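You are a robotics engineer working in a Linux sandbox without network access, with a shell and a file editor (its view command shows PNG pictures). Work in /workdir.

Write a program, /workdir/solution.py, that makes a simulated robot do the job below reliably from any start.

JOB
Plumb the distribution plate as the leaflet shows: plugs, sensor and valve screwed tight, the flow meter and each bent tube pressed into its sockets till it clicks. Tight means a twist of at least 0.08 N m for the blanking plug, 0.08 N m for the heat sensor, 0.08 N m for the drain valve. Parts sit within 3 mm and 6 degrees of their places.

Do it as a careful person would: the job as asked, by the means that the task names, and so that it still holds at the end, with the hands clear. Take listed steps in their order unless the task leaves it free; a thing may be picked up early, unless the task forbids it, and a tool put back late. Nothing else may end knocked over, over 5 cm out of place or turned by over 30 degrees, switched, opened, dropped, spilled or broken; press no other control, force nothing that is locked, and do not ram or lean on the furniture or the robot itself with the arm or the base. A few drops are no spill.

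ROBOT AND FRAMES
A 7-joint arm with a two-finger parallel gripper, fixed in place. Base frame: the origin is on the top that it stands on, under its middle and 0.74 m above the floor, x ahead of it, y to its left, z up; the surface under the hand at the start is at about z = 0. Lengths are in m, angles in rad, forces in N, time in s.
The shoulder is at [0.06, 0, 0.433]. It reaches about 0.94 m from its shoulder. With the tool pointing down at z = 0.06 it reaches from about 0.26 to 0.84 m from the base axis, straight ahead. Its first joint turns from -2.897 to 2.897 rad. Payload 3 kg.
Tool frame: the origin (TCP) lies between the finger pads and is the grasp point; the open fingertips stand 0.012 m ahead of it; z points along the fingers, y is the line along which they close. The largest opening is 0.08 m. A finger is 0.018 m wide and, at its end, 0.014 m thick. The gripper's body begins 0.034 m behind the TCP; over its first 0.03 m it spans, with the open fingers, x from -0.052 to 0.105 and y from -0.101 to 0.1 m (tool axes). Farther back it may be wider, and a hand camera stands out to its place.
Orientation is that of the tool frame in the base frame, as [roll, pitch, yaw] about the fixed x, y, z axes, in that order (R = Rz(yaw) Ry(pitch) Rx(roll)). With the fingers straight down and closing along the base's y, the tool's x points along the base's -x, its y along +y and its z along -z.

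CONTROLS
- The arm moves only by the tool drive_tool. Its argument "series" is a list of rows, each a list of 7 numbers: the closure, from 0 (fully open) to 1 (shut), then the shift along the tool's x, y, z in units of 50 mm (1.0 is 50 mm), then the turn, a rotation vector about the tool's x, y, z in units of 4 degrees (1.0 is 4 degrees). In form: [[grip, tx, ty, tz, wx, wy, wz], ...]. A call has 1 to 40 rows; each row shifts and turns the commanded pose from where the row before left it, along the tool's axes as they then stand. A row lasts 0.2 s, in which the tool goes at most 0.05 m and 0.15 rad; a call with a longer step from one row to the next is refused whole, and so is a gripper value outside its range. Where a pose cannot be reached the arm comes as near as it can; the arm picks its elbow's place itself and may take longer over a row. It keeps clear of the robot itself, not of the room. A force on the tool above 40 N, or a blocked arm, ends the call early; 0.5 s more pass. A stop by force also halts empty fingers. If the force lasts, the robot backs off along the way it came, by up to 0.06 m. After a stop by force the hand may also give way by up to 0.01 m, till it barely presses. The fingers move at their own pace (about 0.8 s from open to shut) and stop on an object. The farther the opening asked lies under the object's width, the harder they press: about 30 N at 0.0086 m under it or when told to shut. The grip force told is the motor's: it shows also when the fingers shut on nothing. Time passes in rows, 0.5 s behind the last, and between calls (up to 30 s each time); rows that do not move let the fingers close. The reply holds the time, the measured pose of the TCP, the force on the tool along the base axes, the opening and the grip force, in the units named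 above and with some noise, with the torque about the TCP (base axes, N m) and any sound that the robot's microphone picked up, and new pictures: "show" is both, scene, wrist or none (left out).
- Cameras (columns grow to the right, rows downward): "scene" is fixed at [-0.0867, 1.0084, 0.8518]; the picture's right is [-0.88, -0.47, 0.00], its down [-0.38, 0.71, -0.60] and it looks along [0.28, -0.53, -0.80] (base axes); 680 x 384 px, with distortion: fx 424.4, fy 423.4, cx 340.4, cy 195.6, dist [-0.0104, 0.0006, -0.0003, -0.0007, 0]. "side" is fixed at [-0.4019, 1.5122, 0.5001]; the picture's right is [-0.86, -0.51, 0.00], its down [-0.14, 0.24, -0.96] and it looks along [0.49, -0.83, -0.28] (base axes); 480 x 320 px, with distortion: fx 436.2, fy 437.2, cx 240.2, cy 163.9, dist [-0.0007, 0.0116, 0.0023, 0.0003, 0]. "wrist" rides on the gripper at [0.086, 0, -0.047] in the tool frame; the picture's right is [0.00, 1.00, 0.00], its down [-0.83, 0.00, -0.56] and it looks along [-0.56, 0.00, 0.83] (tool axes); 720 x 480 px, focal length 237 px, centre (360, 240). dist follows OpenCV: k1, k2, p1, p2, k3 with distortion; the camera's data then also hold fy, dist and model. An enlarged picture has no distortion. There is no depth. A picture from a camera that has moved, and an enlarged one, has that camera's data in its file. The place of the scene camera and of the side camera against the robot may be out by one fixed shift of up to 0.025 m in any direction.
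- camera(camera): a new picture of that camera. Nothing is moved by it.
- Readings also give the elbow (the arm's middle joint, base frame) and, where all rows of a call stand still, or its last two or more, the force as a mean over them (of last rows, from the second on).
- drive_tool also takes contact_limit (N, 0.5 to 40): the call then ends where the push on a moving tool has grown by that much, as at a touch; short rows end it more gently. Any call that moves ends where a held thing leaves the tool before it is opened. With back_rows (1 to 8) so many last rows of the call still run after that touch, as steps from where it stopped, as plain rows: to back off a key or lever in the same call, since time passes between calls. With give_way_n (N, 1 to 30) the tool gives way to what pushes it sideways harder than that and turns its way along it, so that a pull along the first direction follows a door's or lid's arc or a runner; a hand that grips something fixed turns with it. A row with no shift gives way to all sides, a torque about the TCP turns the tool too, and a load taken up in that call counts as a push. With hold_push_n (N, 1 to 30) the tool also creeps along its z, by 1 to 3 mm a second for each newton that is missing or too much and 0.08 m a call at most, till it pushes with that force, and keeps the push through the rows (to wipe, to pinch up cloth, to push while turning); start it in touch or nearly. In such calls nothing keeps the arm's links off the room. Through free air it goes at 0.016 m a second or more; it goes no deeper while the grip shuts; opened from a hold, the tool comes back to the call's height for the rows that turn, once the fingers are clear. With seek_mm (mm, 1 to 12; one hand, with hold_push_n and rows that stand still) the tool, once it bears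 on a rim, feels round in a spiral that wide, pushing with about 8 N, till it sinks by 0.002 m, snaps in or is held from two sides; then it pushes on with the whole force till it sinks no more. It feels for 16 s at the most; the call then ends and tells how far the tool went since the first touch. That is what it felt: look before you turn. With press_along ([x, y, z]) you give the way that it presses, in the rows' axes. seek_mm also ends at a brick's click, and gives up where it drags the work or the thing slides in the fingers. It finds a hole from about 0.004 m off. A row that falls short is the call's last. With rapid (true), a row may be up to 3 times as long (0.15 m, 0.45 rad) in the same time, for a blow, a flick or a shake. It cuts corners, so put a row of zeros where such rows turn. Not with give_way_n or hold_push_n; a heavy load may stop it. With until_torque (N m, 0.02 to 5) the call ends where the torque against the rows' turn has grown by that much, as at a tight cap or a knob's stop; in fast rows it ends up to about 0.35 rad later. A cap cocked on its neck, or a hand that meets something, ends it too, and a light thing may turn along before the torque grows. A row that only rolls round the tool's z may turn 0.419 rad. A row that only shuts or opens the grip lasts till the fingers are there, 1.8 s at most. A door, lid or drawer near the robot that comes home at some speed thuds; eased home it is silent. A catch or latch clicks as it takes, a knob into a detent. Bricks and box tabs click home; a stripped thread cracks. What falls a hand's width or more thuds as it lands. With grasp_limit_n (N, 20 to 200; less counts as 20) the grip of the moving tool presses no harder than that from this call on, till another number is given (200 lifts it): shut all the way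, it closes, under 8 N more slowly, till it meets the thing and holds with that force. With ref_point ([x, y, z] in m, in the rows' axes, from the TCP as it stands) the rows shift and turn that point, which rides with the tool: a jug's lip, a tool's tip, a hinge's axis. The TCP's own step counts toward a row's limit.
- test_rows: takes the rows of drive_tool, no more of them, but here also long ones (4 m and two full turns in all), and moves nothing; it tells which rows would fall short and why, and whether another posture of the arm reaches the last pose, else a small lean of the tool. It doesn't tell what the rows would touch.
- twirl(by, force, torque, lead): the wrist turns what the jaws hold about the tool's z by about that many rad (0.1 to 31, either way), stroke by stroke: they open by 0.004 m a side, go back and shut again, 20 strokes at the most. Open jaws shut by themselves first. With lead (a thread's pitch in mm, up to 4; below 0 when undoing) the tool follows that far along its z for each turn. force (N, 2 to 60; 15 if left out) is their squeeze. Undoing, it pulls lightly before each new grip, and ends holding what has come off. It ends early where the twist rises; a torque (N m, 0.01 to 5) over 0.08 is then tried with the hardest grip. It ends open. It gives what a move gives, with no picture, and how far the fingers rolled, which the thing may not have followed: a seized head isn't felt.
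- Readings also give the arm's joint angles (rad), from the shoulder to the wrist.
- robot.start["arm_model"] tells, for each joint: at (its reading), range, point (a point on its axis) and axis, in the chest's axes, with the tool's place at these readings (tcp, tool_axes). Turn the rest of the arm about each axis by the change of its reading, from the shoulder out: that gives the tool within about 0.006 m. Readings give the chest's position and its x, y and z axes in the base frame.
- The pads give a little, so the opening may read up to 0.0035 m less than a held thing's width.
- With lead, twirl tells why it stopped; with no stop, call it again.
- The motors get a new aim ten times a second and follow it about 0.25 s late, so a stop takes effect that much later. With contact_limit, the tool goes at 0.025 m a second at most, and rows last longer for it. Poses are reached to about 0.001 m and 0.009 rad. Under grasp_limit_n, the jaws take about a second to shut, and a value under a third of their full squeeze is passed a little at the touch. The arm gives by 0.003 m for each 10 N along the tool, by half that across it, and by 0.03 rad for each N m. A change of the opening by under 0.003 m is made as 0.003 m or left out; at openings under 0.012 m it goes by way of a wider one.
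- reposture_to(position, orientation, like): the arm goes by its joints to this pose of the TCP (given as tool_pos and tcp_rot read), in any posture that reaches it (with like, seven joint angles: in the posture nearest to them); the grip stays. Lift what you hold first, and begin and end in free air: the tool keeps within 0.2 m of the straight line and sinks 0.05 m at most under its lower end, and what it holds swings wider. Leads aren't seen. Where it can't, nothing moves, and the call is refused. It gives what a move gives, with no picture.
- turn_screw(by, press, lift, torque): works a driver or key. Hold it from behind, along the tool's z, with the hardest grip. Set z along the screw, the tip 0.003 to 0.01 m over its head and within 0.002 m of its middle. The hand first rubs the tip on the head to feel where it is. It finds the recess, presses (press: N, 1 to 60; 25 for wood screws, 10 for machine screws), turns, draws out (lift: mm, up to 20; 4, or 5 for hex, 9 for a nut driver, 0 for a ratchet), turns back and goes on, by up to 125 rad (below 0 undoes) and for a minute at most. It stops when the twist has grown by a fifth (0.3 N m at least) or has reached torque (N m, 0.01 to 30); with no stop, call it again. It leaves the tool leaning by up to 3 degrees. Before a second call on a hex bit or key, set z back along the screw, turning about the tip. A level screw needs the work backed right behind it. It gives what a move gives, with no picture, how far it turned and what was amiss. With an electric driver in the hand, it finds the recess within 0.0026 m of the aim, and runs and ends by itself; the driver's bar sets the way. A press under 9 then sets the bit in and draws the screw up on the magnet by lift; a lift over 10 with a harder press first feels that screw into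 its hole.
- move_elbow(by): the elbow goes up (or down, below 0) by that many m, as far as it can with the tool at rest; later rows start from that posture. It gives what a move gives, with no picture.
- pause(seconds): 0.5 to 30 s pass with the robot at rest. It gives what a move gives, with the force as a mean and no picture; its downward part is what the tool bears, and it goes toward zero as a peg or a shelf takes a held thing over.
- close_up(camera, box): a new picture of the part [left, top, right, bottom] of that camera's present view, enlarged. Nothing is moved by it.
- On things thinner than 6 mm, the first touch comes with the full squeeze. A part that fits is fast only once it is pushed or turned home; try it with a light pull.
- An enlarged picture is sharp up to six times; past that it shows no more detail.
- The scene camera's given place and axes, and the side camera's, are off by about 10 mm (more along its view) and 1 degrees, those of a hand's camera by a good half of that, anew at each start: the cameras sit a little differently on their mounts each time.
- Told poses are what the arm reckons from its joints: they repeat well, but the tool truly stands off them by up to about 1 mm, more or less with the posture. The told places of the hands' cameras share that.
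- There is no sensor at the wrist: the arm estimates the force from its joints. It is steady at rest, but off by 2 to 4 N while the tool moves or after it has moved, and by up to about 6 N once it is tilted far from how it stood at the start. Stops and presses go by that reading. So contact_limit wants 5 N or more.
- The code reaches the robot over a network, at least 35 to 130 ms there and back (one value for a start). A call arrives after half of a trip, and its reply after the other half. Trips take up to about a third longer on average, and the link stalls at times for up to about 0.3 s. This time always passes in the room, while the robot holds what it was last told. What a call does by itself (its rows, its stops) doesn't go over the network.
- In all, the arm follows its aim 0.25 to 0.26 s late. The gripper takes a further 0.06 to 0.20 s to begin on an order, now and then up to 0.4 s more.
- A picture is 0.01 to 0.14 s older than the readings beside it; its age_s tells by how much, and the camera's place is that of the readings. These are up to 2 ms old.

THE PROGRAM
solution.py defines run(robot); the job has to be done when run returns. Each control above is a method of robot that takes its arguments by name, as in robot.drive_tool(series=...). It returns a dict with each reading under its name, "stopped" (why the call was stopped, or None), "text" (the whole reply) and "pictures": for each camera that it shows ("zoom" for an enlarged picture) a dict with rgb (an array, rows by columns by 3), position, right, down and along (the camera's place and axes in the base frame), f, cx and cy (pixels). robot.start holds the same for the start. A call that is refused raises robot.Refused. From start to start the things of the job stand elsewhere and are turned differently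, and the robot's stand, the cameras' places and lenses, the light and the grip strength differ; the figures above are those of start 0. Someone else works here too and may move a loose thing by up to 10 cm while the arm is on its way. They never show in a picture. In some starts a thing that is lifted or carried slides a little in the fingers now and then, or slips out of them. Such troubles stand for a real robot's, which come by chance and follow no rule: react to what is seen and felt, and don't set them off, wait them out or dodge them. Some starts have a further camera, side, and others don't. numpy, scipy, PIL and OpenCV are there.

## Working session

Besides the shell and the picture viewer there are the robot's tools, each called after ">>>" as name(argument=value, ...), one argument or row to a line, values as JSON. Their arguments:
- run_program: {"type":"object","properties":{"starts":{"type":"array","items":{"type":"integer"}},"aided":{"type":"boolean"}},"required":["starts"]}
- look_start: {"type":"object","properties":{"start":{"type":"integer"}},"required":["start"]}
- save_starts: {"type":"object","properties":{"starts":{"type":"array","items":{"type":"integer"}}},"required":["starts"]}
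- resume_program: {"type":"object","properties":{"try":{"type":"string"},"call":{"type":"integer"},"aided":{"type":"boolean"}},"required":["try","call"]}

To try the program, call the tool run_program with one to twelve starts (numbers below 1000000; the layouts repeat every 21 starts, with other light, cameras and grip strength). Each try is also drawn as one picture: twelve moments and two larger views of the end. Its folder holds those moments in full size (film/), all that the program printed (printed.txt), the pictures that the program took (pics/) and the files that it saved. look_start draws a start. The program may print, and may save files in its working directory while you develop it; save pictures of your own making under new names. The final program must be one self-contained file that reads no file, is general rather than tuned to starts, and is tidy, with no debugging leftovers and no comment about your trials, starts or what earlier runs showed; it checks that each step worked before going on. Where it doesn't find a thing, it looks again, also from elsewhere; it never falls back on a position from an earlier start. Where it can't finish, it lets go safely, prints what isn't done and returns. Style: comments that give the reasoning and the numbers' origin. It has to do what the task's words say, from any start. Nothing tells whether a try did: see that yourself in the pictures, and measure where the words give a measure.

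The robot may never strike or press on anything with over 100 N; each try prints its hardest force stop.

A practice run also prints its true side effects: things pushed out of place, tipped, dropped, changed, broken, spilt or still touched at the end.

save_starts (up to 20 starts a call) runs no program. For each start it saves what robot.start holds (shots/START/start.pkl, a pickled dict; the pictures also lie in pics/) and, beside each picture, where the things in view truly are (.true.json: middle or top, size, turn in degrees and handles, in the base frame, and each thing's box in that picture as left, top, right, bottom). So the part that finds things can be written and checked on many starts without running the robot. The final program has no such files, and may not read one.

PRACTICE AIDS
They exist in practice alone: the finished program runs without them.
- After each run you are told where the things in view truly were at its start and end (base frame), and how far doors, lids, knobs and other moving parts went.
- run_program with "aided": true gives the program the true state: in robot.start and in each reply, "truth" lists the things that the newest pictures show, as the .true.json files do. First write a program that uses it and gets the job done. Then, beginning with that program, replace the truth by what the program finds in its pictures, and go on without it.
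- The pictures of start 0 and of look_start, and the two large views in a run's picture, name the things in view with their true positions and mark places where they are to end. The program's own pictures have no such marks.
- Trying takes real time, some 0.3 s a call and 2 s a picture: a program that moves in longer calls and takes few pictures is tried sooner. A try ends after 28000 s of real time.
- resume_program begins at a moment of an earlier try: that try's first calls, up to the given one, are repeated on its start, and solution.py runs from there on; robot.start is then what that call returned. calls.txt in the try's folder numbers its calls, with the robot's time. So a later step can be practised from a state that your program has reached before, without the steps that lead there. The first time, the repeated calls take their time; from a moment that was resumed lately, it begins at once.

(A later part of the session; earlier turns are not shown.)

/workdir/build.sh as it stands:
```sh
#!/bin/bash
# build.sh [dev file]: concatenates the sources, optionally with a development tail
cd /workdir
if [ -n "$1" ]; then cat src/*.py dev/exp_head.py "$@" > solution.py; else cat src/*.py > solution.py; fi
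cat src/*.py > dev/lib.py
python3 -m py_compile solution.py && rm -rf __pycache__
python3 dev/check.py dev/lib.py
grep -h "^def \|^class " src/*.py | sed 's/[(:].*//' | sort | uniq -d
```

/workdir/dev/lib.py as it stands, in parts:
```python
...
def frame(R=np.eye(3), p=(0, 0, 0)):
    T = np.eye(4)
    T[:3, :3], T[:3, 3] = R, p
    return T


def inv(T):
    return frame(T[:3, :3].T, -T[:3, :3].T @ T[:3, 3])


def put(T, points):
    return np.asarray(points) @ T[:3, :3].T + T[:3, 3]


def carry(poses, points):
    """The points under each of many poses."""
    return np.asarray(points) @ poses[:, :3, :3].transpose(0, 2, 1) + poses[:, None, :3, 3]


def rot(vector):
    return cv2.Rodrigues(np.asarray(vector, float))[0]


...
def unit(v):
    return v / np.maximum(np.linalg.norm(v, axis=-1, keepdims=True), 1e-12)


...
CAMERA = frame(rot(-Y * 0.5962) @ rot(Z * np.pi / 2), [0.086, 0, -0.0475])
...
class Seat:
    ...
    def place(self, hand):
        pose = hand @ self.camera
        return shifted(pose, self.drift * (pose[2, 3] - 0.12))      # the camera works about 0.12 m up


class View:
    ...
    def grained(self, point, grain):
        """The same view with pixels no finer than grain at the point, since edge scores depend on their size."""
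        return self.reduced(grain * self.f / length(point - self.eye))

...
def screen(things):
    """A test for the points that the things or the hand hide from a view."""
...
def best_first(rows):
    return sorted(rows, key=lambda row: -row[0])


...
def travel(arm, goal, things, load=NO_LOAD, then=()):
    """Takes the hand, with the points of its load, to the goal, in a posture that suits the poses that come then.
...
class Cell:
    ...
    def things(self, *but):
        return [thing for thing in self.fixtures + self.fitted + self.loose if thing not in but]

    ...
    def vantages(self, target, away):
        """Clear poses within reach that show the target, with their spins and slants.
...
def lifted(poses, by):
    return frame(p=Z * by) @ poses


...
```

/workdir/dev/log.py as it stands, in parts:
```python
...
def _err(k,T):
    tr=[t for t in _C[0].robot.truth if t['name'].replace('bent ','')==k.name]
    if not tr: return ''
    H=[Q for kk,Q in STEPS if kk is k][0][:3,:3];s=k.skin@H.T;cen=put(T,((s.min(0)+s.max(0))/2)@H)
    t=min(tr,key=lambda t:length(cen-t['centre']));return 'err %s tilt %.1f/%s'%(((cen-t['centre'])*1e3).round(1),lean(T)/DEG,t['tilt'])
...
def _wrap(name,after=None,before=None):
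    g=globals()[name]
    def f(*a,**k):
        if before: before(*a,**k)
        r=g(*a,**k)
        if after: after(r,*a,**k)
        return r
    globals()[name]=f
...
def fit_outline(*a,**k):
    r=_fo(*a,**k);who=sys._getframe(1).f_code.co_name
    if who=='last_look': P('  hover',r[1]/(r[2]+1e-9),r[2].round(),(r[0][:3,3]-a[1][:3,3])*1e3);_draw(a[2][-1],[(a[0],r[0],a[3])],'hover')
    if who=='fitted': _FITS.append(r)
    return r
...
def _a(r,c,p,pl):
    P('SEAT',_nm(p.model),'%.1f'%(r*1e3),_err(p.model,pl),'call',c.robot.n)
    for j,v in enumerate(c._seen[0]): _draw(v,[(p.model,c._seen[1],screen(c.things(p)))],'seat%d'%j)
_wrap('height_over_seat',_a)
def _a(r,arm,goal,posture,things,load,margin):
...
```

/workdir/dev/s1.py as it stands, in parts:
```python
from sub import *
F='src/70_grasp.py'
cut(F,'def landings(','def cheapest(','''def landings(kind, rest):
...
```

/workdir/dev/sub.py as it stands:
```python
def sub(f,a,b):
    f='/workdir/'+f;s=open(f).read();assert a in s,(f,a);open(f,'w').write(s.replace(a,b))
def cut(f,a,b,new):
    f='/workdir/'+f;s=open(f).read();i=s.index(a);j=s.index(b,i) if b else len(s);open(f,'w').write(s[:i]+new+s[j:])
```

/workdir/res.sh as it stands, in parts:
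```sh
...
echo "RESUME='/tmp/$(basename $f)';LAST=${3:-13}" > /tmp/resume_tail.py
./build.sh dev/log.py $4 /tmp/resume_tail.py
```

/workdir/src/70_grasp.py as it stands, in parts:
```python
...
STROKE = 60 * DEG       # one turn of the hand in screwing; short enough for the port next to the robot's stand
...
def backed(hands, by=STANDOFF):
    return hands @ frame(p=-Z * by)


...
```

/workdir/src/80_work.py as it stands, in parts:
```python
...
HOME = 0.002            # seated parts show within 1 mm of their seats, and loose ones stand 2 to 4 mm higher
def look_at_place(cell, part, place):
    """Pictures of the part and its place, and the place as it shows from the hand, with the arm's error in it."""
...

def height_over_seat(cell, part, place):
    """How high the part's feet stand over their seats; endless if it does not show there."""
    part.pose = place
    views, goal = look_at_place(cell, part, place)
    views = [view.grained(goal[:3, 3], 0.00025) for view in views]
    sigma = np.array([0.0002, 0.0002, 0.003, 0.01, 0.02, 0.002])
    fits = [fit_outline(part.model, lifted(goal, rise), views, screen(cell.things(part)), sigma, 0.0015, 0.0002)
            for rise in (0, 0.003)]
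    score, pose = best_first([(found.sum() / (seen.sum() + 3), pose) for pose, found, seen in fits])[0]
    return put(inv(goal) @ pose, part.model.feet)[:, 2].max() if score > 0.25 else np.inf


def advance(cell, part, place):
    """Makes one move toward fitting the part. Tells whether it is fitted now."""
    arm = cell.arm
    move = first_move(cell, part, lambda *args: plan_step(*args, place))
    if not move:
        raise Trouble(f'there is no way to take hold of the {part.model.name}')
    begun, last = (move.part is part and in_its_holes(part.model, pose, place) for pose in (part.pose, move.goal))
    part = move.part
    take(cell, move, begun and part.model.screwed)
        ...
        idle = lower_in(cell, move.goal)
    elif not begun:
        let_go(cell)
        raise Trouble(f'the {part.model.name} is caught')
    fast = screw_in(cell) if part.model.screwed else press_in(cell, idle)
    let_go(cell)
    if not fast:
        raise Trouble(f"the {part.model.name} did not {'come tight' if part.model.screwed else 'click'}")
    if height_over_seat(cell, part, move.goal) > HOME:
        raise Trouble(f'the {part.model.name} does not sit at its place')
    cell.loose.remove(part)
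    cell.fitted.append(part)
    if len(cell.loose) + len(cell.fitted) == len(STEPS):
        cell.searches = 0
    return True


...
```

View /workdir/pics/m.png

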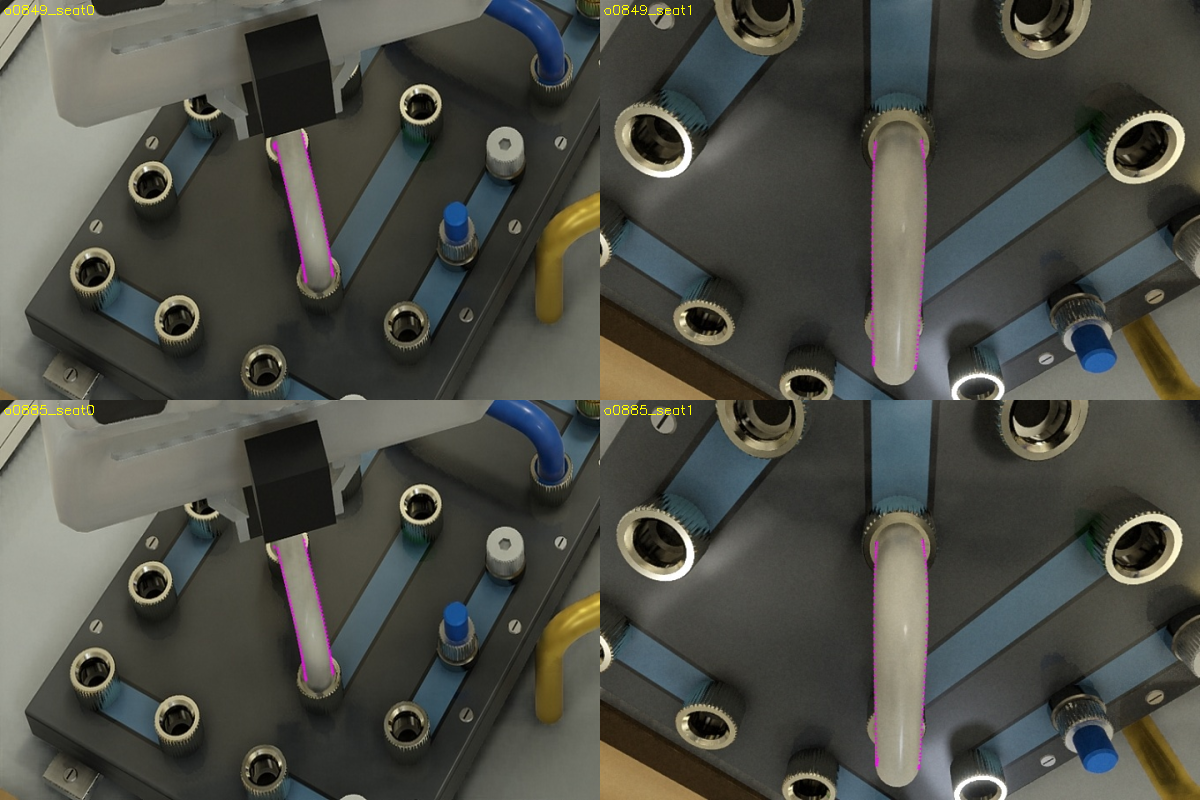

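```bash
cd /workdir; for r in 47 53; do grep -h -B9 -A7 "did not click" runs/030_start$r/log.txt | cut -c6-165; echo; done; grep -h -B5 -A7 "squarely" runs/030_start57/log.txt | cut -c6-165; cat src/40_parts.py | sed -n 1,145p
```

```text
1383 SEAT white 0.0 err [-0.7  0.4 -2.3] tilt 0.0/0 call 598
1393 inspect red 0.81 [ 214.61 -481.28   23.52] lean 0 err [-0.4  0.7 -1.6] tilt 0.2/0
1393 plan red 0.31 t0/0 hold [-25.   0.  23.] True
1401   hover [0.87 0.9  0.92 0.79] [12. 21. 21. 14.] [ 0.3  -0.34 -0.36]
1407 took call 616 w 13.4 short [-0.26  0.    0.47]
1414   inhand 0.64 #1 [0.88 0.72] [12. 15.] shift [-0.2 -0.5  0.3] rot [ 0.3 -0.2 -1.5] err [-1.2  0.4 -1.7] tilt 1.6/2
1418   inhand 0.62 #0 [0.65 0.73] [11. 15.] shift [ 0.3 -0.5  0.5] rot [ 0.5 -0.3 -1.5] err [-0.8  0.2 -0.7] tilt 0.4/0
1431   bear 12 True [ 1.1 -1.   1.5] z 4.7
1449   bear 28 False [-11.    8.5  30.1] z -0.1
1461 EXC call 662 the red tube did not click | 
1471 inspect red 0.64 [ 554.42 -345.36   51.9 ] lean 3 err [-0.6 -0.4 -2.3] tilt 3.4/0
1471 plan red 0.04 t3/3 hold [ 0.  0. 40.] True
1479   hover [0.92 0.87 0.85 0.83] [ 8.  8. 18.  8.] [-0.04 -0.18 -0.02]
1485 took call 679 w 13.1 short [ 0.22  0.   -0.03]
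1497   bear 28 True [-8.6  5.2 22.5] z -1.5
1505 SEAT red 0.2 err [-0.6 -0.4 -1.3] tilt 3.4/0 call 697
1517 inspect green 0.77 [ 754.91 -278.71   38.  ] lean 0 err [-2.1  2.3 -2.2] tilt 0.0/0

1832 EXC call 873 a pose is out of reach | take travel cross_over go_by_joints
1840 inspect orange 0.88 [ 270.41 -252.      7.68] lean 65 err [ 1.7 -0.8  1.3] tilt 65.3/65
1840 plan orange 1.62 t16/56 hold [-45.  22.  84.] True
1857   hover [0.9  0.83 0.94 0.82] [33. 30. 36. 31.] [ 0.14  0.09 -0.03]
1864 took call 889 w 14.4 short [0.15 0.   0.38]
1874   inhand 0.51 #1 [0.41 0.77] [23. 25.] shift [ 0.8 -0.5  1.1] rot [-1.8 -0.1 -2.4] err [-0.8  1.7 -2. ] tilt 2.0/2
1878   inhand 0.57 #0 [0.43 0.76] [23. 25.] shift [ 0.6 -0.5  0.3] rot [-1.4 -0.2 -2.5] err [-0.9  2.2 -1.2] tilt 0.3/0
1896   bear 12 True [-0.1 -0.7  1.7] z 5.0
1912   bear 28 False [-4.2 -5.6 31.1] z -0.4
1923 EXC call 936 the orange tube did not click | 
1933 inspect orange 0.73 [488.05 201.27  76.6 ] lean 0 err [-0.7  2.3 -0.7] tilt 0.0/0
1933 plan orange 0.39 t0/0 hold [ 2. 27. 84.] True
1942   hover [0.88 0.77 0.8  0.86] [22. 27. 27. 22.] [ 0.39 -0.13 -0.26]
1949 took call 951 w 12.5 short [-0.17  0.   -0.07]
1958   bear 28 True [-6.4 -5.3 23.2] z -0.2
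1966 SEAT orange -1.1 err [-0.7  2.3  0.3] tilt 0.0/0 call 966

1536    SHORT 552 2 would fall short: row 1 (row 1: joint 4, 7 at its end (1 is at the shoulder); short by 0.014 m and 0.0 rad; another posture of the arm reach
1536 EXC call 552 a pose is out of reach | take travel cross_over go_by_joints
1541 inspect sensor 0.65 [ 130.85 -190.09   19.05] lean 0 err [ 0.9 -0.1 -1. ] tilt 0.0/0
1541 plan sensor 1.77 t22/22 hold [ 0.  0. 22.] False
1552   hover [0.69 0.68 0.67 0.83] [16. 16. 16. 16.] [-0.44 -0.39  0.12]
1564 EXC call 571 the fingers did not close squarely on the heat sensor | take
1573 inspect sensor 0.66 [ 131.15 -189.94   19.17] lean 0 err [ 1.2  0.1 -0.8] tilt 0.2/0
1573 plan sensor 1.61 t22/22 hold [ 0.  0. 22.] False
1579   hover [0.69 0.68 0.71 0.68] [16. 16. 16. 16.] [-0.77 -0.31  0.21]
1586 took call 588 w 10.6 short [-0.47  0.   -0.9 ]
1589    SHORT 590 9 would fall short: row 1 (row 1: joint 4 at its end (1 is at the shoulder); short by 0.015 m and 0.0 rad; another posture of the arm reaches 
1594   inhand 0.34 #0 [0.36 0.39] [14. 13.] shift [-0.3  0.1 -3.9] rot [ 0.  -0.4 -0. ] err [ 0.1 -0.7 -0.3] tilt 0.3/0
1598    STOP 599 drive_tool stopped in row 5: touch [ -31.2 -475.9   29.8] [0.6, 1.1, 1.8]

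# ------------------------------------------------------------------------------------------------
# The parts. Each has its frame between its feet, z up. Sizes were fitted to close pictures.
# ------------------------------------------------------------------------------------------------

TUBE_RADIUS, BEND_RADIUS = 0.00675, 0.0169
STUB = (0.0063, 0, 0.0047)      # the thread of a screwed part
SEATED = 0.0284                 # height of a part's foot once it is home
ROLL_STEP = 7.5 * DEG           # between the holds round a tube
ROUGH = 1.0                     # the cost of a hold in which the part will shift as the fingers close


class Kind(Model):
    """A sort of part.

    Its colour shows at the points in marks. bars are points and directions along which it has two
    parallel edges, at the distance radius on either side. holds are frames, widths and costs for the
    fingers. turns are the poses that look the same; a part with one foot is round and screwed in.
    """

    def __init__(self, name, pieces, outline, colour, marks, radius, bars, holds, feet, turns):
        super().__init__(pieces, outline)
        self.name, self.colour, self.marks, self.radius = name, colour, np.array(marks), radius
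        self.bars, self.holds, self.feet, self.screwed = bars, holds, np.array(feet), len(feet) == 1
        self.turns = np.array([frame(rot(Z * 2 * np.pi * k / turns)) for k in range(turns)])
        self.middle = (self.shape.low + self.shape.high) / 2
        self.size = length(self.shape.high - self.middle)
        self.skin = self.shape.skin(0.005)

    @cached_property
    def rests(self):
        """The poses in which it stays on a table, from the most upright on.

        These are the faces of its hull from which its weight would not sink if it tipped by 5 degrees.
        """
        downs = ConvexHull(self.skin).equations[:, :3]
        if self.screwed:
            downs[:, :2] = np.outer(length(downs[:, :2]), [0, 1])
        poses = np.array([frame(swing(down + 1e-9 * Y, -Z)) for down in downs])
        poses[:, 2, 3] = -(poses[:, 2, :3] @ self.skin.T).min(1)
        about = self.skin - self.skin.mean(0)
        ups = [Z] + [rot(Z * k * np.pi / 4) @ rot(X * 5 * DEG) @ Z for k in range(8)]
        heights = np.array([-(up @ poses[:, :3, :3] @ about.T).min(1) for up in ups])
        stable = np.flatnonzero(heights[0] < heights.min(0) + 0.00012)
        return poses[spread_out(downs, stable[np.argsort(downs[stable, 2])], 0.3, 8)]

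    @cached_property
    def looks(self):
        """Directions all round; for each, 48 contour points with their tangents, and the contour's worth."""
        k = np.arange(160) + 0.5
        z, angle = 1 - k / 80, k * np.pi * (3 - np.sqrt(5))
        directions = np.c_[np.sqrt(1 - z * z) * np.cos(angle), np.sqrt(1 - z * z) * np.sin(angle), z]
        rows, worth = [], []
        for direction in directions:
            points, tangents, weight = self.contour(self.middle + 0.3 * direction)
            weight = balanced(weight, unit(np.cross(tangents, direction)))
            pick = np.searchsorted(np.cumsum(weight), (np.arange(48) + 0.5) / 48 * weight.sum())
            rows.append(np.r_[points[pick], tangents[pick]])
            worth.append(weight.sum())
        return directions, np.array(rows, np.float32), np.array(worth)


def hold(point, axis, across, width, cost=0.0):
    """A hold: the fingers close across, and the part may still roll about the axis."""
    return frame(np.c_[axis, across, np.cross(axis, across)], point), width, cost


def fitting(name, profile, bore, radius, colour, marks, waists):
    pieces, outline = turned([STUB] + profile)
    outline += [circle(Z * profile[-1][2], bore)] if bore else []
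    bars = [bar for wide, low, high in profile if wide > 0.008
            for bar in ((Z * (low + high) / 2, Z), (Z * (low + high) / 2, X), (Z * high, X))]
    holds = [hold(Z * z, Z, X, width) for z, width in waists]
    # In a narrow gap the fingers can only close along the gap, however the part lies.
    skin = Shape(pieces).skin(0.002)
    for slant in np.array([-90, -68, -45, -22, 22, 45, 68, 90]) * DEG:
        across, _, axis = rot(Y * slant).T
        low, high = (skin @ across).min(), (skin @ across).max()
        holds.append(hold(axis * (skin @ axis).mean() + across * (low + high) / 2, axis, across, high - low, ROUGH))
    return Kind(name, pieces, outline, colour, np.outer(marks, Z), radius, bars, holds, [np.zeros(3)], 24)


def feet_frame(a, b):
    """The frame, on the plate, of a part that stands in sockets a and b."""
    a, b = node(a, SEATED), node(b, SEATED)
    return frame(rot(Z * np.arctan2(*(b - a)[1::-1])), (a + b) / 2)


def tube(colour, height, *nodes):
    corners = put(inv(feet_frame(nodes[0], nodes[-1])), [node(nodes[0], SEATED)] +
                  [node(n, SEATED + height) for n in nodes] + [node(nodes[-1], SEATED)])
    pieces, outline = bent(corners, TUBE_RADIUS, BEND_RADIUS)
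    marks, bars, holds = [], [], []
    for a, b in zip(corners, corners[1:]):
        along, span = unit(b - a), length(b - a)
        marks += list(spaced(a + along * 0.012, b - along * 0.012, 0.015))
        bars += [(point, along) for point in spaced(a + along * 0.015, b - along * 0.015, 0.006)]
        if abs(along[2]) < 0.5:                     # the pads keep to the straight part
            side, spots = np.cross(along, Z), [(a + b) / 2 + along * s for s in np.arange(-9, 10) * 0.01
                                               if abs(s) <= span / 2 - BEND_RADIUS - 0.004]
        else:
            side, spots = X, [a * [1, 1, 0] + Z * z for z in height - BEND_RADIUS - np.array([0, 0.004, 0.012, 0.024])
                              if z > 0.015]
        holds += [hold(spot, along, rot(along * roll) @ side, 2 * TUBE_RADIUS)
                  for spot in spots for roll in np.arange(48) * ROLL_STEP]
    if colour == 'silver':          # its legs mirror whatever they stand on
        marks = [mark for mark in marks if mark[2] > height - 0.001]
    return Kind(colour + ' tube', pieces, outline, colour, marks, TUBE_RADIUS, bars, holds, corners[[0, -1]],
                2 if len(nodes) == 2 else 1)


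def flow_meter():
    low, high, rounding = np.array([-0.036, -0.014, 0.0195]), np.array([0.036, 0.014, 0.0414]), 0.0022
    pieces = [box(low + rounding * (1 - axis), high - rounding * (1 - axis)) for axis in (X, Y, Z)]
    outline = [box_edges(low, high, rounding), circle(Z * 0.0418, 0.0125)]
    for x in -PITCH / 2, PITCH / 2:
        peg = turned([(TUBE_RADIUS, 0, low[2])], X * x)
        pieces, outline = pieces + peg[0], outline + peg[1]
    marks = [[x, 0, 0.031] for x in (-0.028, -0.022, 0.022, 0.028)]
    bars = [(np.array([x, y, z]), X) for x in np.arange(-4, 5) * 0.006 for y, z in ((0, 0.04), (0, 0.021), (0.012, 0.0305))]
    bars += [(np.array([x, 0, 0.041]), Y) for x in (-0.024, 0.024)]         # between its dial and its ends
    middle, (long, wide, thick) = (low + high) / 2, high - low
    holds = [row for side in (1, -1) for row in
             [hold(middle + X * x + Z * z, X, Y * side, wide) for x in np.arange(-2, 3) * 0.012 for z in (0, 0.005)] +
             [hold(middle, Y, X * side, long, 0.2), hold(middle, X, Z * side, thick, 0.2)]]
    return Kind('flow meter', pieces, outline, 'black', marks, 0.0125, bars, holds, np.outer([-0.5, 0.5], X * PITCH), 2)


PLUG = fitting('blanking plug', [(0.0091, 0.0047, 0.0157)], 0.003, 0.009,
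               'steel', [0.008, 0.013], [(0.009, 0.018), (0.012, 0.018)])
SENSOR = fitting('heat sensor', [(0.0085, 0.0047, 0.015), (0.0059, 0.015, 0.028)], 0, 0.009,
                 'blue', [0.023, 0.026], [(0.009, 0.017), (0.012, 0.017), (0.022, 0.012)])
VALVE = fitting('drain valve', [(0.0098, 0.0047, 0.0133), (0.0065, 0.0133, 0.016), (0.0103, 0.016, 0.0304),
                                (0.0057, 0.0304, 0.0377)], 0.0042, 0.0103,
                'brass', [0.003, 0.009, 0.019, 0.027, 0.035], [(0.018, 0.0206), (0.023, 0.0206), (0.028, 0.0206)])
METER = flow_meter()
TUBES = [('blue', 0.0403, (4, 0), (4, 2)), ('white', 0.0403, (1, 1), (2, 2)), ('red', 0.0403, (0, 3), (1, 3)),
         ('green', 0.0623, (0, 1), (3, 2)), ('gold', 0.0623, (3, 1), (5, 2)),
         ('silver', 0.0843, (2, 3), (5, 1)), ('orange', 0.0843, (0, 2), (1, 2), (1, 0))]

# The leaflet's steps in their order: a sort of part and its place on the plate.
STEPS = ([(kind, frame(p=node(port, SEATED))) for kind, port in
          [(PLUG, (0, 0)), (PLUG, (3, 0)), (PLUG, (5, 3)), (VALVE, (5, 0)), (SENSOR, (2, 0))]] +
         [(METER, feet_frame((3, 3), (4, 3)))] + [(tube(*row), feet_frame(row[2], row[-1])) for row in TUBES])
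KINDS = list(dict.fromkeys(kind for kind, _ in STEPS))
```

```bash
cd /workdir; cat > /tmp/ed.py <<'EOF'
from sub import *
f='src/80_work.py'
cut(f,'def height_over_seat(','def advance(','''def heights_over_seat(cell, part, place):
    """How high the part's feet show over their seats, in fits from two heights; best first."""
    part.pose = place
    views, goal = look_at_place(cell, part, place)
    views = [view.grained(goal[:3, 3], 0.00025) for view in views]
    sigma = np.array([0.0002, 0.0002, 0.003, 0.01, 0.02, 0.002])
    fits = [fit_outline(part.model, lifted(goal, rise), views, screen(cell.things(part)), sigma, 0.0015, 0.0002)
            for rise in (0, 0.003)]
    return [put(inv(goal) @ pose, part.model.feet)[:, 2].max() if score > 0.25 else np.inf
            for score, pose in best_first([(found.sum() / (seen.sum() + 3), pose) for pose, found, seen in fits])]


def is_home(cell, part, place):
    """Whether the part is seen to sit at its place. Seen edge-on, a tube does not show its height."""
    if max(heights_over_seat(cell, part, place)) < HOME:
        return True
    hands = cell.vantages(put(place, part.model.middle), 0.2)[0]
    if len(hands):
        sights = unit(carry(hands, CAMERA[None, :3, 3])[:, 0] - place[:3, 3])
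        travel(cell.arm, hands[np.argmax(abs(sights @ place[:3, 1]))], cell.things())
    return heights_over_seat(cell, part, place)[0] < HOME


''')
sub(f,"    if height_over_seat(cell, part, move.goal) > HOME:","    if not is_home(cell, part, move.goal):")
f='dev/log.py'
sub(f,"'%.1f'%(r*1e3),_err(p.model,pl)","np.round(np.array(r)*1e3,1),_err(p.model,pl)");sub(f,"_wrap('height_over_seat'","_wrap('heights_over_seat'")
EOF
cd dev; PYTHONPATH=. python3 /tmp/ed.py; cd ..; ./build.sh dev/log.py
```

```text
24 lines over 120 
```

>>> run_program(
  starts=[52,46,44,53,54,49],
  aided=true,
)

```text
start 52: the program crashed; ended at 12 s after 8 calls; force stops 0; side effects: none; picture: runs/032_start52/film.png
truly, at the start (base frame, m): blanking plug middle [0.527, -0.102, 0.008], turned 154.0 degrees; blanking plug middle [0.235, -0.114, 0.008], turned 98.0 degrees; blanking plug middle [0.382, -0.04, 0.008], turned 25.0 degrees; heat sensor middle [0.13, -0.19, 0.02], turned 0.0 degrees; drain valve middle [0.09, -0.19, 0.024], turned 0.0 degrees; flow meter middle [0.177, -0.446, 0.014], turned 4.0 degrees; red bent tube middle [0.085, -0.403, 0.025], turned -39.0 degrees; white bent tube middle [0.402, -0.414, 0.026], turned -69.0 degrees; blue bent tube middle [0.66, -0.28, 0.029], turned 180.0 degrees; gold bent tube middle [0.579, -0.372, 0.037], turned 180.0 degrees; green bent tube middle [0.757, -0.281, 0.04], turned -108.0 degrees; orange bent tube middle [0.398, -0.127, 0.029], turned 47.0 degrees; silver bent tube middle [0.804, -0.281, 0.052], turned -56.0 degrees
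truly, at the end (base frame, m): blanking plug middle [0.527, -0.102, 0.008], turned 154.0 degrees; blanking plug middle [0.235, -0.114, 0.008], turned 98.0 degrees; blanking plug middle [0.382, -0.04, 0.008], turned 25.0 degrees; heat sensor middle [0.13, -0.19, 0.02], turned 0.0 degrees; drain valve middle [0.09, -0.19, 0.024], turned 0.0 degrees; flow meter middle [0.177, -0.446, 0.014], turned 4.0 degrees; red bent tube middle [0.085, -0.403, 0.025], turned -39.0 degrees; white bent tube middle [0.402, -0.414, 0.026], turned -69.0 degrees; blue bent tube middle [0.66, -0.28, 0.029], turned 180.0 degrees; gold bent tube middle [0.579, -0.372, 0.037], turned 180.0 degrees; green bent tube middle [0.757, -0.281, 0.04], turned -108.0 degrees; orange bent tube middle [0.398, -0.127, 0.029], turned 47.0 degrees; silver bent tube middle [0.804, -0.281, 0.052], turned -56.0 degrees
Traceback (most recent call last):
  File "solution.py", line 2404, in run
    if not persist(cell, lambda: work_on(cell, kind, cell.plate @ place), 16):
           ~~~~~~~^^^^^^^^^^^^^^^^^^^^^^^^^^^^^^^^^^^^^^^^^^^^^^^^^^^^^^^^^^^
  File "solution.py", line 2546, in persist
    return _persist(c,f,tries)
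  File "solution.py", line 2367, in persist
    if action():
       ~~~~~~^^
  File "solution.py", line 2543, in f
    try: return action()
                ~~~~~~^^
  File "solution.py", line 2404, in <lambda>
    if not persist(cell, lambda: work_on(cell, kind, cell.plate @ place), 16):
                                 ~~~~~~~^^^^^^^^^^^^^^^^^^^^^^^^^^^^^^^^
  File "solution.py", line 2539, in work_on
    return _work(c,kind,place)
  File "solution.py", line 2389, in work_on
    fitted = advance(cell, part, place)
  File "solution.py", line 2449, in f
    r=g(*a,**k)
  File "solution.py", line 2309, in advance
    take(cell, move, begun and part.model.screwed)
    ~~~~^^^^^^^^^^^^^^^^^^^^^^^^^^^^^^^^^^^^^^^^^^
  File "solution.py", line 2449, in f
    r=g(*a,**k)
  File "solution.py", line 2041, in take
    travel(arm, backed(hand), cell.things(), then=errand(hand, screwing))
                                                  ~~~~~~^^^^^^^^^^^^^^^^
  File "solution.py", line 1767, in errand
    return [backed(hands), hands, lifted(hands, 0.035)] + [hands @ frame(rot(Z * STROKE))] * screwing
                                                          ~~~~~~~~~~~~~~~~~~~~~~~~~~~~~~~~~^~~~~~~~~~
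TypeError: can't multiply sequence by non-int of type 'numpy.bool'

start 46: the program crashed; ended at 71 s after 54 calls; force stops 0; side effects: none; picture: runs/032_start46/film.png
truly, at the start (base frame, m): blanking plug middle [0.406, 0.299, 0.008], turned 88.0 degrees; blanking plug middle [0.085, 0.408, 0.008], turned 18.0 degrees; blanking plug middle [0.443, 0.149, 0.008], turned -84.0 degrees; heat sensor middle [0.458, 0.113, 0.014], turned 0.0 degrees; drain valve middle [0.19, -0.01, 0.024], turned 90.0 degrees; flow meter middle [0.427, 0.374, 0.021], turned 153.0 degrees; red bent tube middle [0.126, 0.297, 0.025], turned -72.0 degrees; white bent tube middle [0.403, 0.23, 0.026], turned -174.0 degrees; blue bent tube middle [0.259, 0.517, 0.028], turned -88.0 degrees; gold bent tube middle [0.272, 0.609, 0.041], turned -27.0 degrees; green bent tube middle [0.28, 0.657, 0.04], turned -18.0 degrees; orange bent tube middle [0.316, 0.024, 0.051], turned -90.0 degrees; silver bent tube middle [0.281, 0.704, 0.052], turned 34.0 degrees
truly, at the end (base frame, m): blanking plug middle [0.406, 0.299, 0.008], turned 88.0 degrees; blanking plug middle [0.085, 0.408, 0.008], turned 18.0 degrees; blanking plug middle [0.443, 0.149, 0.008], turned -84.0 degrees; heat sensor middle [0.458, 0.113, 0.014], turned 0.0 degrees; flow meter middle [0.427, 0.374, 0.021], turned 153.0 degrees; red bent tube middle [0.126, 0.297, 0.025], turned -72.0 degrees; white bent tube middle [0.403, 0.23, 0.026], turned -174.0 degrees; blue bent tube middle [0.259, 0.517, 0.028], turned -88.0 degrees; gold bent tube middle [0.272, 0.609, 0.041], turned -27.0 degrees; green bent tube middle [0.28, 0.657, 0.04], turned -18.0 degrees; orange bent tube middle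 [0.316, 0.024, 0.051], turned -90.0 degrees; silver bent tube middle [0.281, 0.704, 0.052], turned 34.0 degrees
Traceback (most recent call last):
  File "solution.py", line 2404, in run
    if not persist(cell, lambda: work_on(cell, kind, cell.plate @ place), 16):
           ~~~~~~~^^^^^^^^^^^^^^^^^^^^^^^^^^^^^^^^^^^^^^^^^^^^^^^^^^^^^^^^^^^
  File "solution.py", line 2546, in persist
    return _persist(c,f,tries)
  File "solution.py", line 2367, in persist
    if action():
       ~~~~~~^^
  File "solution.py", line 2543, in f
    try: return action()
                ~~~~~~^^
  File "solution.py", line 2404, in <lambda>
    if not persist(cell, lambda: work_on(cell, kind, cell.plate @ place), 16):
                                 ~~~~~~~^^^^^^^^^^^^^^^^^^^^^^^^^^^^^^^^
  File "solution.py", line 2539, in work_on
    return _work(c,kind,place)
  File "solution.py", line 2389, in work_on
    fitted = advance(cell, part, place)
  File "solution.py", line 2449, in f
    r=g(*a,**k)
  File "solution.py", line 2309, in advance
    take(cell, move, begun and part.model.screwed)
    ~~~~^^^^^^^^^^^^^^^^^^^^^^^^^^^^^^^^^^^^^^^^^^
  File "solution.py", line 2449, in f
    r=g(*a,**k)
  File "solution.py", line 2041, in take
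    travel(arm, backed(hand), cell.things(), then=errand(hand, screwing))
                                                  ~~~~~~^^^^^^^^^^^^^^^^
  File "solution.py", line 1767, in errand
    return [backed(hands), hands, lifted(hands, 0.035)] + [hands @ frame(rot(Z * STROKE))] * screwing
                                                          ~~~~~~~~~~~~~~~~~~~~~~~~~~~~~~~~~^~~~~~~~~~
TypeError: can't multiply sequence by non-int of type 'numpy.bool'

start 44: the program crashed; ended at 82 s after 47 calls; force stops 0; side effects: none; picture: runs/032_start44/film.png
truly, at the start (base frame, m): blanking plug middle [0.284, 0.101, 0.008], turned 139.0 degrees; blanking plug middle [0.356, 0.04, 0.008], turned -29.0 degrees; blanking plug middle [0.26, -0.219, 0.008], turned 70.0 degrees; heat sensor middle [0.226, -0.042, 0.02], turned 45.0 degrees; drain valve middle [0.198, -0.071, 0.024], turned 45.0 degrees; flow meter middle [0.463, -0.176, 0.014], turned -162.0 degrees; red bent tube middle [0.366, 0.258, 0.025], turned 88.0 degrees; white bent tube middle [0.52, -0.054, 0.026], turned 177.0 degrees; blue bent tube middle [0.665, 0.269, 0.029], turned -135.0 degrees; gold bent tube middle [0.55, 0.275, 0.037], turned 144.0 degrees; green bent tube middle [0.647, 0.086, 0.036], turned -143.0 degrees; orange bent tube middle [0.311, -0.136, 0.051], turned -135.0 degrees; silver bent tube middle [0.767, 0.369, 0.052], turned -11.0 degrees; leaflet middle [0.725, -0.088, 0.133], turned -134.0 degrees
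truly, at the end (base frame, m): blanking plug middle [0.284, 0.101, 0.008], turned 139.0 degrees; blanking plug middle [0.356, 0.04, 0.008], turned -29.0 degrees; blanking plug middle [0.26, -0.219, 0.008], turned 70.0 degrees; heat sensor middle [0.226, -0.042, 0.02], turned 45.0 degrees; drain valve middle [0.198, -0.071, 0.024], turned 45.0 degrees; flow meter middle [0.463, -0.176, 0.014], turned -162.0 degrees; red bent tube middle [0.366, 0.258, 0.025], turned 88.0 degrees; white bent tube middle [0.52, -0.054, 0.026], turned 177.0 degrees; blue bent tube middle [0.665, 0.269, 0.029], turned -135.0 degrees; gold bent tube middle [0.386, -0.338, 0.037], turned -147.0 degrees; green bent tube middle [0.647, 0.086, 0.036], turned -143.0 degrees; orange bent tube middle [0.311, -0.136, 0.051], turned -135.0 degrees; silver bent tube middle [0.767, 0.369, 0.052], turned -11.0 degrees; leaflet middle [0.725, -0.088, 0.133], turned -134.0 degrees
Traceback (most recent call last):
  File "solution.py", line 2404, in run
    if not persist(cell, lambda: work_on(cell, kind, cell.plate @ place), 16):
           ~~~~~~~^^^^^^^^^^^^^^^^^^^^^^^^^^^^^^^^^^^^^^^^^^^^^^^^^^^^^^^^^^^
  File "solution.py", line 2546, in persist
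    return _persist(c,f,tries)
  File "solution.py", line 2367, in persist
    if action():
       ~~~~~~^^
  File "solution.py", line 2543, in f
    try: return action()
                ~~~~~~^^
  File "solution.py", line 2404, in <lambda>
    if not persist(cell, lambda: work_on(cell, kind, cell.plate @ place), 16):
                                 ~~~~~~~^^^^^^^^^^^^^^^^^^^^^^^^^^^^^^^^
  File "solution.py", line 2539, in work_on
    return _work(c,kind,place)
  File "solution.py", line 2389, in work_on
    fitted = advance(cell, part, place)
  File "solution.py", line 2449, in f
    r=g(*a,**k)
  File "solution.py", line 2309, in advance
    take(cell, move, begun and part.model.screwed)
    ~~~~^^^^^^^^^^^^^^^^^^^^^^^^^^^^^^^^^^^^^^^^^^
  File "solution.py", line 2449, in f
    r=g(*a,**k)
  File "solution.py", line 2041, in take
    travel(arm, backed(hand), cell.things(), then=errand(hand, screwing))
                                                  ~~~~~~^^^^^^^^^^^^^^^^
  File "solution.py", line 1767, in errand
    return [backed(hands), hands, lifted(hands, 0.035)] + [hands @ frame(rot(Z * STROKE))] * screwing
                                                          ~~~~~~~~~~~~~~~~~~~~~~~~~~~~~~~~~^~~~~~~~~~
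TypeError: can't multiply sequence by non-int of type 'numpy.bool'

start 53: the program crashed; ended at 12 s after 7 calls; force stops 0; side effects: none; picture: runs/032_start53/film.png
truly, at the start (base frame, m): blanking plug middle [0.268, 0.008, 0.008], turned -85.0 degrees; blanking plug middle [0.32, 0.017, 0.008], turned -66.0 degrees; blanking plug middle [0.447, -0.106, 0.008], turned 106.0 degrees; heat sensor middle [0.152, -0.221, 0.014], turned 3.0 degrees; drain valve middle [0.378, -0.053, 0.023], turned -54.0 degrees; flow meter middle [0.48, -0.052, 0.021], turned -22.0 degrees; red bent tube middle [0.246, 0.165, 0.025], turned -153.0 degrees; white bent tube middle [0.324, 0.241, 0.026], turned 103.0 degrees; blue bent tube middle [0.595, 0.072, 0.025], turned 145.0 degrees; gold bent tube middle [0.623, 0.308, 0.041], turned -72.0 degrees; green bent tube middle [0.663, 0.336, 0.04], turned -63.0 degrees; orange bent tube middle [0.277, -0.256, 0.024], turned 100.0 degrees; silver bent tube middle [0.697, 0.369, 0.052], turned -11.0 degrees; leaflet middle [0.658, -0.088, 0.133], turned -134.0 degrees
truly, at the end (base frame, m): blanking plug middle [0.268, 0.008, 0.008], turned -85.0 degrees; blanking plug middle [0.32, 0.017, 0.008], turned -66.0 degrees; blanking plug middle [0.447, -0.106, 0.008], turned 106.0 degrees; heat sensor middle [0.152, -0.221, 0.014], turned 3.0 degrees; drain valve middle [0.378, -0.053, 0.023], turned -54.0 degrees; flow meter middle [0.48, -0.052, 0.021], turned -22.0 degrees; red bent tube middle [0.246, 0.165, 0.025], turned -153.0 degrees; white bent tube middle [0.324, 0.241, 0.026], turned 103.0 degrees; blue bent tube middle [0.595, 0.072, 0.025], turned 145.0 degrees; gold bent tube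 middle [0.623, 0.308, 0.041], turned -72.0 degrees; green bent tube middle [0.663, 0.336, 0.04], turned -63.0 degrees; orange bent tube middle [0.277, -0.256, 0.024], turned 100.0 degrees; silver bent tube middle [0.697, 0.369, 0.052], turned -11.0 degrees; leaflet middle [0.658, -0.088, 0.133], turned -134.0 degrees
Traceback (most recent call last):
  File "solution.py", line 2404, in run
    if not persist(cell, lambda: work_on(cell, kind, cell.plate @ place), 16):
           ~~~~~~~^^^^^^^^^^^^^^^^^^^^^^^^^^^^^^^^^^^^^^^^^^^^^^^^^^^^^^^^^^^
  File "solution.py", line 2546, in persist
    return _persist(c,f,tries)
  File "solution.py", line 2367, in persist
    if action():
       ~~~~~~^^
  File "solution.py", line 2543, in f
    try: return action()
                ~~~~~~^^
  File "solution.py", line 2404, in <lambda>
    if not persist(cell, lambda: work_on(cell, kind, cell.plate @ place), 16):
                                 ~~~~~~~^^^^^^^^^^^^^^^^^^^^^^^^^^^^^^^^
  File "solution.py", line 2539, in work_on
    return _work(c,kind,place)
  File "solution.py", line 2389, in work_on
    fitted = advance(cell, part, place)
  File "solution.py", line 2449, in f
    r=g(*a,**k)
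  File "solution.py", line 2309, in advance
    take(cell, move, begun and part.model.screwed)
    ~~~~^^^^^^^^^^^^^^^^^^^^^^^^^^^^^^^^^^^^^^^^^^
  File "solution.py", line 2449, in f
    r=g(*a,**k)
  File "solution.py", line 2041, in take
    travel(arm, backed(hand), cell.things(), then=errand(hand, screwing))
                                                  ~~~~~~^^^^^^^^^^^^^^^^
  File "solution.py", line 1767, in errand
    return [backed(hands), hands, lifted(hands, 0.035)] + [hands @ frame(rot(Z * STROKE))] * screwing
                                                          ~~~~~~~~~~~~~~~~~~~~~~~~~~~~~~~~~^~~~~~~~~~
TypeError: can't multiply sequence by non-int of type 'numpy.bool'

start 54: the program crashed; ended at 18 s after 11 calls; force stops 0; side effects: none; picture: runs/032_start54/film.png
truly, at the start (base frame, m): blanking plug middle [0.358, 0.224, 0.008], turned 163.0 degrees; blanking plug middle [0.405, -0.229, 0.008], turned 13.0 degrees; blanking plug middle [0.487, -0.086, 0.008], turned 15.0 degrees; heat sensor middle [0.484, -0.26, 0.014], turned -147.0 degrees; drain valve middle [0.264, -0.248, 0.019], turned -169.0 degrees; flow meter middle [0.421, -0.088, 0.022], turned 135.0 degrees; red bent tube middle [0.62, 0.058, 0.025], turned 44.0 degrees; white bent tube middle [0.25, 0.158, 0.026], turned 32.0 degrees; blue bent tube middle [0.535, -0.087, 0.025], turned -46.0 degrees; gold bent tube middle [0.505, 0.297, 0.04], turned -67.0 degrees; green bent tube middle [0.698, 0.301, 0.04], turned -63.0 degrees; orange bent tube middle [0.276, -0.171, 0.051], turned -135.0 degrees; silver bent tube middle [0.732, 0.334, 0.052], turned -11.0 degrees
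truly, at the end (base frame, m): blanking plug middle [0.358, 0.224, 0.008], turned 163.0 degrees; blanking plug middle [0.405, -0.229, 0.008], turned 13.0 degrees; blanking plug middle [0.487, -0.086, 0.008], turned 15.0 degrees; heat sensor middle [0.484, -0.26, 0.014], turned -147.0 degrees; drain valve middle [0.264, -0.248, 0.019], turned -169.0 degrees; flow meter middle [0.421, -0.088, 0.022], turned 135.0 degrees; red bent tube middle [0.62, 0.058, 0.025], turned 44.0 degrees; white bent tube middle [0.25, 0.158, 0.026], turned 32.0 degrees; blue bent tube middle [0.535, -0.087, 0.025], turned -46.0 degrees; gold bent tube middle [0.505, 0.297, 0.04], turned -67.0 degrees; green bent tube middle [0.698, 0.301, 0.04], turned -63.0 degrees; orange bent tube middle [0.276, -0.171, 0.051], turned -135.0 degrees; silver bent tube middle [0.732, 0.334, 0.052], turned -11.0 degrees; leaflet middle [0.714, -0.086, 0.133], turned -136.0 degrees
Traceback (most recent call last):
  File "solution.py", line 2404, in run
    if not persist(cell, lambda: work_on(cell, kind, cell.plate @ place), 16):
           ~~~~~~~^^^^^^^^^^^^^^^^^^^^^^^^^^^^^^^^^^^^^^^^^^^^^^^^^^^^^^^^^^^
  File "solution.py", line 2546, in persist
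    return _persist(c,f,tries)
  File "solution.py", line 2367, in persist
    if action():
       ~~~~~~^^
  File "solution.py", line 2543, in f
    try: return action()
                ~~~~~~^^
  File "solution.py", line 2404, in <lambda>
    if not persist(cell, lambda: work_on(cell, kind, cell.plate @ place), 16):
                                 ~~~~~~~^^^^^^^^^^^^^^^^^^^^^^^^^^^^^^^^
  File "solution.py", line 2539, in work_on
    return _work(c,kind,place)
  File "solution.py", line 2389, in work_on
    fitted = advance(cell, part, place)
  File "solution.py", line 2449, in f
    r=g(*a,**k)
  File "solution.py", line 2309, in advance
    take(cell, move, begun and part.model.screwed)
    ~~~~^^^^^^^^^^^^^^^^^^^^^^^^^^^^^^^^^^^^^^^^^^
  File "solution.py", line 2449, in f
    r=g(*a,**k)
  File "solution.py", line 2041, in take
    travel(arm, backed(hand), cell.things(), then=errand(hand, screwing))
                                                  ~~~~~~^^^^^^^^^^^^^^^^
  File "solution.py", line 1767, in errand
    return [backed(hands), hands, lifted(hands, 0.035)] + [hands @ frame(rot(Z * STROKE))] * screwing
                                                          ~~~~~~~~~~~~~~~~~~~~~~~~~~~~~~~~~^~~~~~~~~~
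TypeError: can't multiply sequence by non-int of type 'numpy.bool'

start 49: the program crashed; ended at 16 s after 9 calls; force stops 0; side effects: none; picture: runs/032_start49/film.png
truly, at the start (base frame, m): blanking plug middle [0.427, -0.143, 0.008], turned 66.0 degrees; blanking plug middle [0.574, -0.019, 0.008], turned 115.0 degrees; blanking plug middle [0.193, -0.336, 0.008], turned -112.0 degrees; heat sensor middle [0.309, 0.116, 0.014], turned -29.0 degrees; drain valve middle [0.206, -0.112, 0.019], turned 11.0 degrees; flow meter middle [0.202, 0.215, 0.021], turned -111.0 degrees; red bent tube middle [0.357, 0.204, 0.025], turned -69.0 degrees; white bent tube middle [0.366, -0.245, 0.026], turned -151.0 degrees; blue bent tube middle [0.594, 0.198, 0.029], turned -135.0 degrees; gold bent tube middle [0.623, 0.237, 0.041], turned -72.0 degrees; green bent tube middle [0.663, 0.266, 0.04], turned -63.0 degrees; orange bent tube middle [0.24, -0.207, 0.051], turned -135.0 degrees; silver bent tube middle [0.697, 0.298, 0.052], turned -11.0 degrees; leaflet middle [0.647, -0.148, 0.133], turned -135.0 degrees
truly, at the end (base frame, m): blanking plug middle [0.427, -0.143, 0.008], turned 66.0 degrees; blanking plug middle [0.574, -0.019, 0.008], turned 115.0 degrees; blanking plug middle [0.193, -0.336, 0.008], turned -112.0 degrees; heat sensor middle [0.309, 0.116, 0.014], turned -29.0 degrees; drain valve middle [0.206, -0.112, 0.019], turned 11.0 degrees; flow meter middle [0.202, 0.215, 0.021], turned -111.0 degrees; red bent tube middle [0.357, 0.204, 0.025], turned -69.0 degrees; white bent tube middle [0.366, -0.245, 0.026], turned -151.0 degrees; blue bent tube middle [0.594, 0.198, 0.029], turned -135.0 degrees; gold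 bent tube middle [0.623, 0.237, 0.041], turned -72.0 degrees; green bent tube middle [0.663, 0.266, 0.04], turned -63.0 degrees; orange bent tube middle [0.24, -0.207, 0.051], turned -135.0 degrees; silver bent tube middle [0.697, 0.298, 0.052], turned -11.0 degrees; drip towel middle [-0.217, -0.316, 0.02], its own corners [[-0.239, -0.255, 0.001], [-0.297, -0.358, 0.001], [-0.253, -0.413, 0.001], [-0.068, -0.302, 0.002]], 29% lying open
Traceback (most recent call last):
  File "solution.py", line 2404, in run
    if not persist(cell, lambda: work_on(cell, kind, cell.plate @ place), 16):
           ~~~~~~~^^^^^^^^^^^^^^^^^^^^^^^^^^^^^^^^^^^^^^^^^^^^^^^^^^^^^^^^^^^
  File "solution.py", line 2546, in persist
    return _persist(c,f,tries)
  File "solution.py", line 2367, in persist
    if action():
       ~~~~~~^^
  File "solution.py", line 2543, in f
    try: return action()
                ~~~~~~^^
  File "solution.py", line 2404, in <lambda>
    if not persist(cell, lambda: work_on(cell, kind, cell.plate @ place), 16):
                                 ~~~~~~~^^^^^^^^^^^^^^^^^^^^^^^^^^^^^^^^
  File "solution.py", line 2539, in work_on
    return _work(c,kind,place)
  File "solution.py", line 2389, in work_on
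    fitted = advance(cell, part, place)
  File "solution.py", line 2449, in f
    r=g(*a,**k)
  File "solution.py", line 2309, in advance
    take(cell, move, begun and part.model.screwed)
    ~~~~^^^^^^^^^^^^^^^^^^^^^^^^^^^^^^^^^^^^^^^^^^
  File "solution.py", line 2449, in f
    r=g(*a,**k)
  File "solution.py", line 2041, in take
    travel(arm, backed(hand), cell.things(), then=errand(hand, screwing))
                                                  ~~~~~~^^^^^^^^^^^^^^^^
  File "solution.py", line 1767, in errand
    return [backed(hands), hands, lifted(hands, 0.035)] + [hands @ frame(rot(Z * STROKE))] * screwing
                                                          ~~~~~~~~~~~~~~~~~~~~~~~~~~~~~~~~~^~~~~~~~~~
TypeError: can't multiply sequence by non-int of type 'numpy.bool'
```

```bash
cd /workdir; cat > /tmp/ed.py <<'EOF'
from sub import *
f='src/70_grasp.py'
sub(f,"    return [backed(hands), hands, lifted(hands, 0.035)] + [hands @ frame(rot(Z * STROKE))] * screwing","    return [backed(hands), hands, lifted(hands, 0.035)] + ([hands @ frame(rot(Z * STROKE))] if screwing else [])")
EOF
cd dev; PYTHONPATH=. python3 /tmp/ed.py; cd ..; echo "ONLY={0,7}" > /tmp/o.py; ./build.sh dev/log.py /tmp/o.py
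```

```text
24 lines over 120 
```

>>> run_program(
  starts=[57],
  aided=true,
)

```text
start 57: the program ran to its end; ended at 362 s after 197 calls; force stops 0; side effects: none; picture: runs/033_start57/film.png
truly, at the start (base frame, m): blanking plug middle [0.28, -0.199, 0.01], turned 114.0 degrees; blanking plug middle [0.181, -0.526, 0.008], turned 135.0 degrees; blanking plug middle [0.026, -0.25, 0.008], turned 152.0 degrees; heat sensor middle [0.13, -0.19, 0.02], turned 0.0 degrees; drain valve middle [0.278, -0.234, 0.01], turned -145.0 degrees; flow meter middle [0.121, -0.437, 0.022], turned -102.0 degrees; red bent tube middle [0.332, -0.085, 0.025], turned 105.0 degrees; white bent tube middle [0.488, -0.401, 0.026], turned 147.0 degrees; blue bent tube middle [0.66, -0.28, 0.029], turned 180.0 degrees; gold bent tube middle [0.423, -0.114, 0.037], turned 117.0 degrees; green bent tube middle [0.757, -0.281, 0.04], turned -108.0 degrees; orange bent tube middle [0.124, -0.316, 0.051], turned -180.0 degrees; silver bent tube middle [0.804, -0.281, 0.052], turned -56.0 degrees; leaflet middle [0.483, -0.569, 0.133], turned -179.0 degrees
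truly, at the end (base frame, m): blanking plug middle [0.28, -0.199, 0.01], turned 114.0 degrees; blanking plug middle [0.181, -0.526, 0.008], turned 135.0 degrees; blanking plug middle [0.58, -0.195, 0.037], turned -148.0 degrees; heat sensor middle [0.13, -0.19, 0.02], turned 0.0 degrees; drain valve middle [0.278, -0.234, 0.01], turned -145.0 degrees; flow meter middle [0.121, -0.437, 0.022], turned -102.0 degrees; red bent tube middle [0.332, -0.085, 0.025], turned 105.0 degrees; white bent tube middle [0.505, -0.27, 0.054], turned -180.0 degrees; blue bent tube middle [0.66, -0.28, 0.029], turned 180.0 degrees; gold bent tube middle [0.423, -0.114, 0.037], turned 117.0 degrees; green bent tube middle [0.757, -0.281, 0.04], turned -108.0 degrees; orange bent tube middle [0.124, -0.316, 0.051], turned -180.0 degrees; silver bent tube middle [0.804, -0.281, 0.052], turned -56.0 degrees; leaflet middle [0.483, -0.569, 0.133], turned -179.0 degrees
Not done: blanking plug, drain valve, heat sensor, flow meter, blue tube, white tube, red tube, green tube, gold tube, silver tube, orange tube.
```

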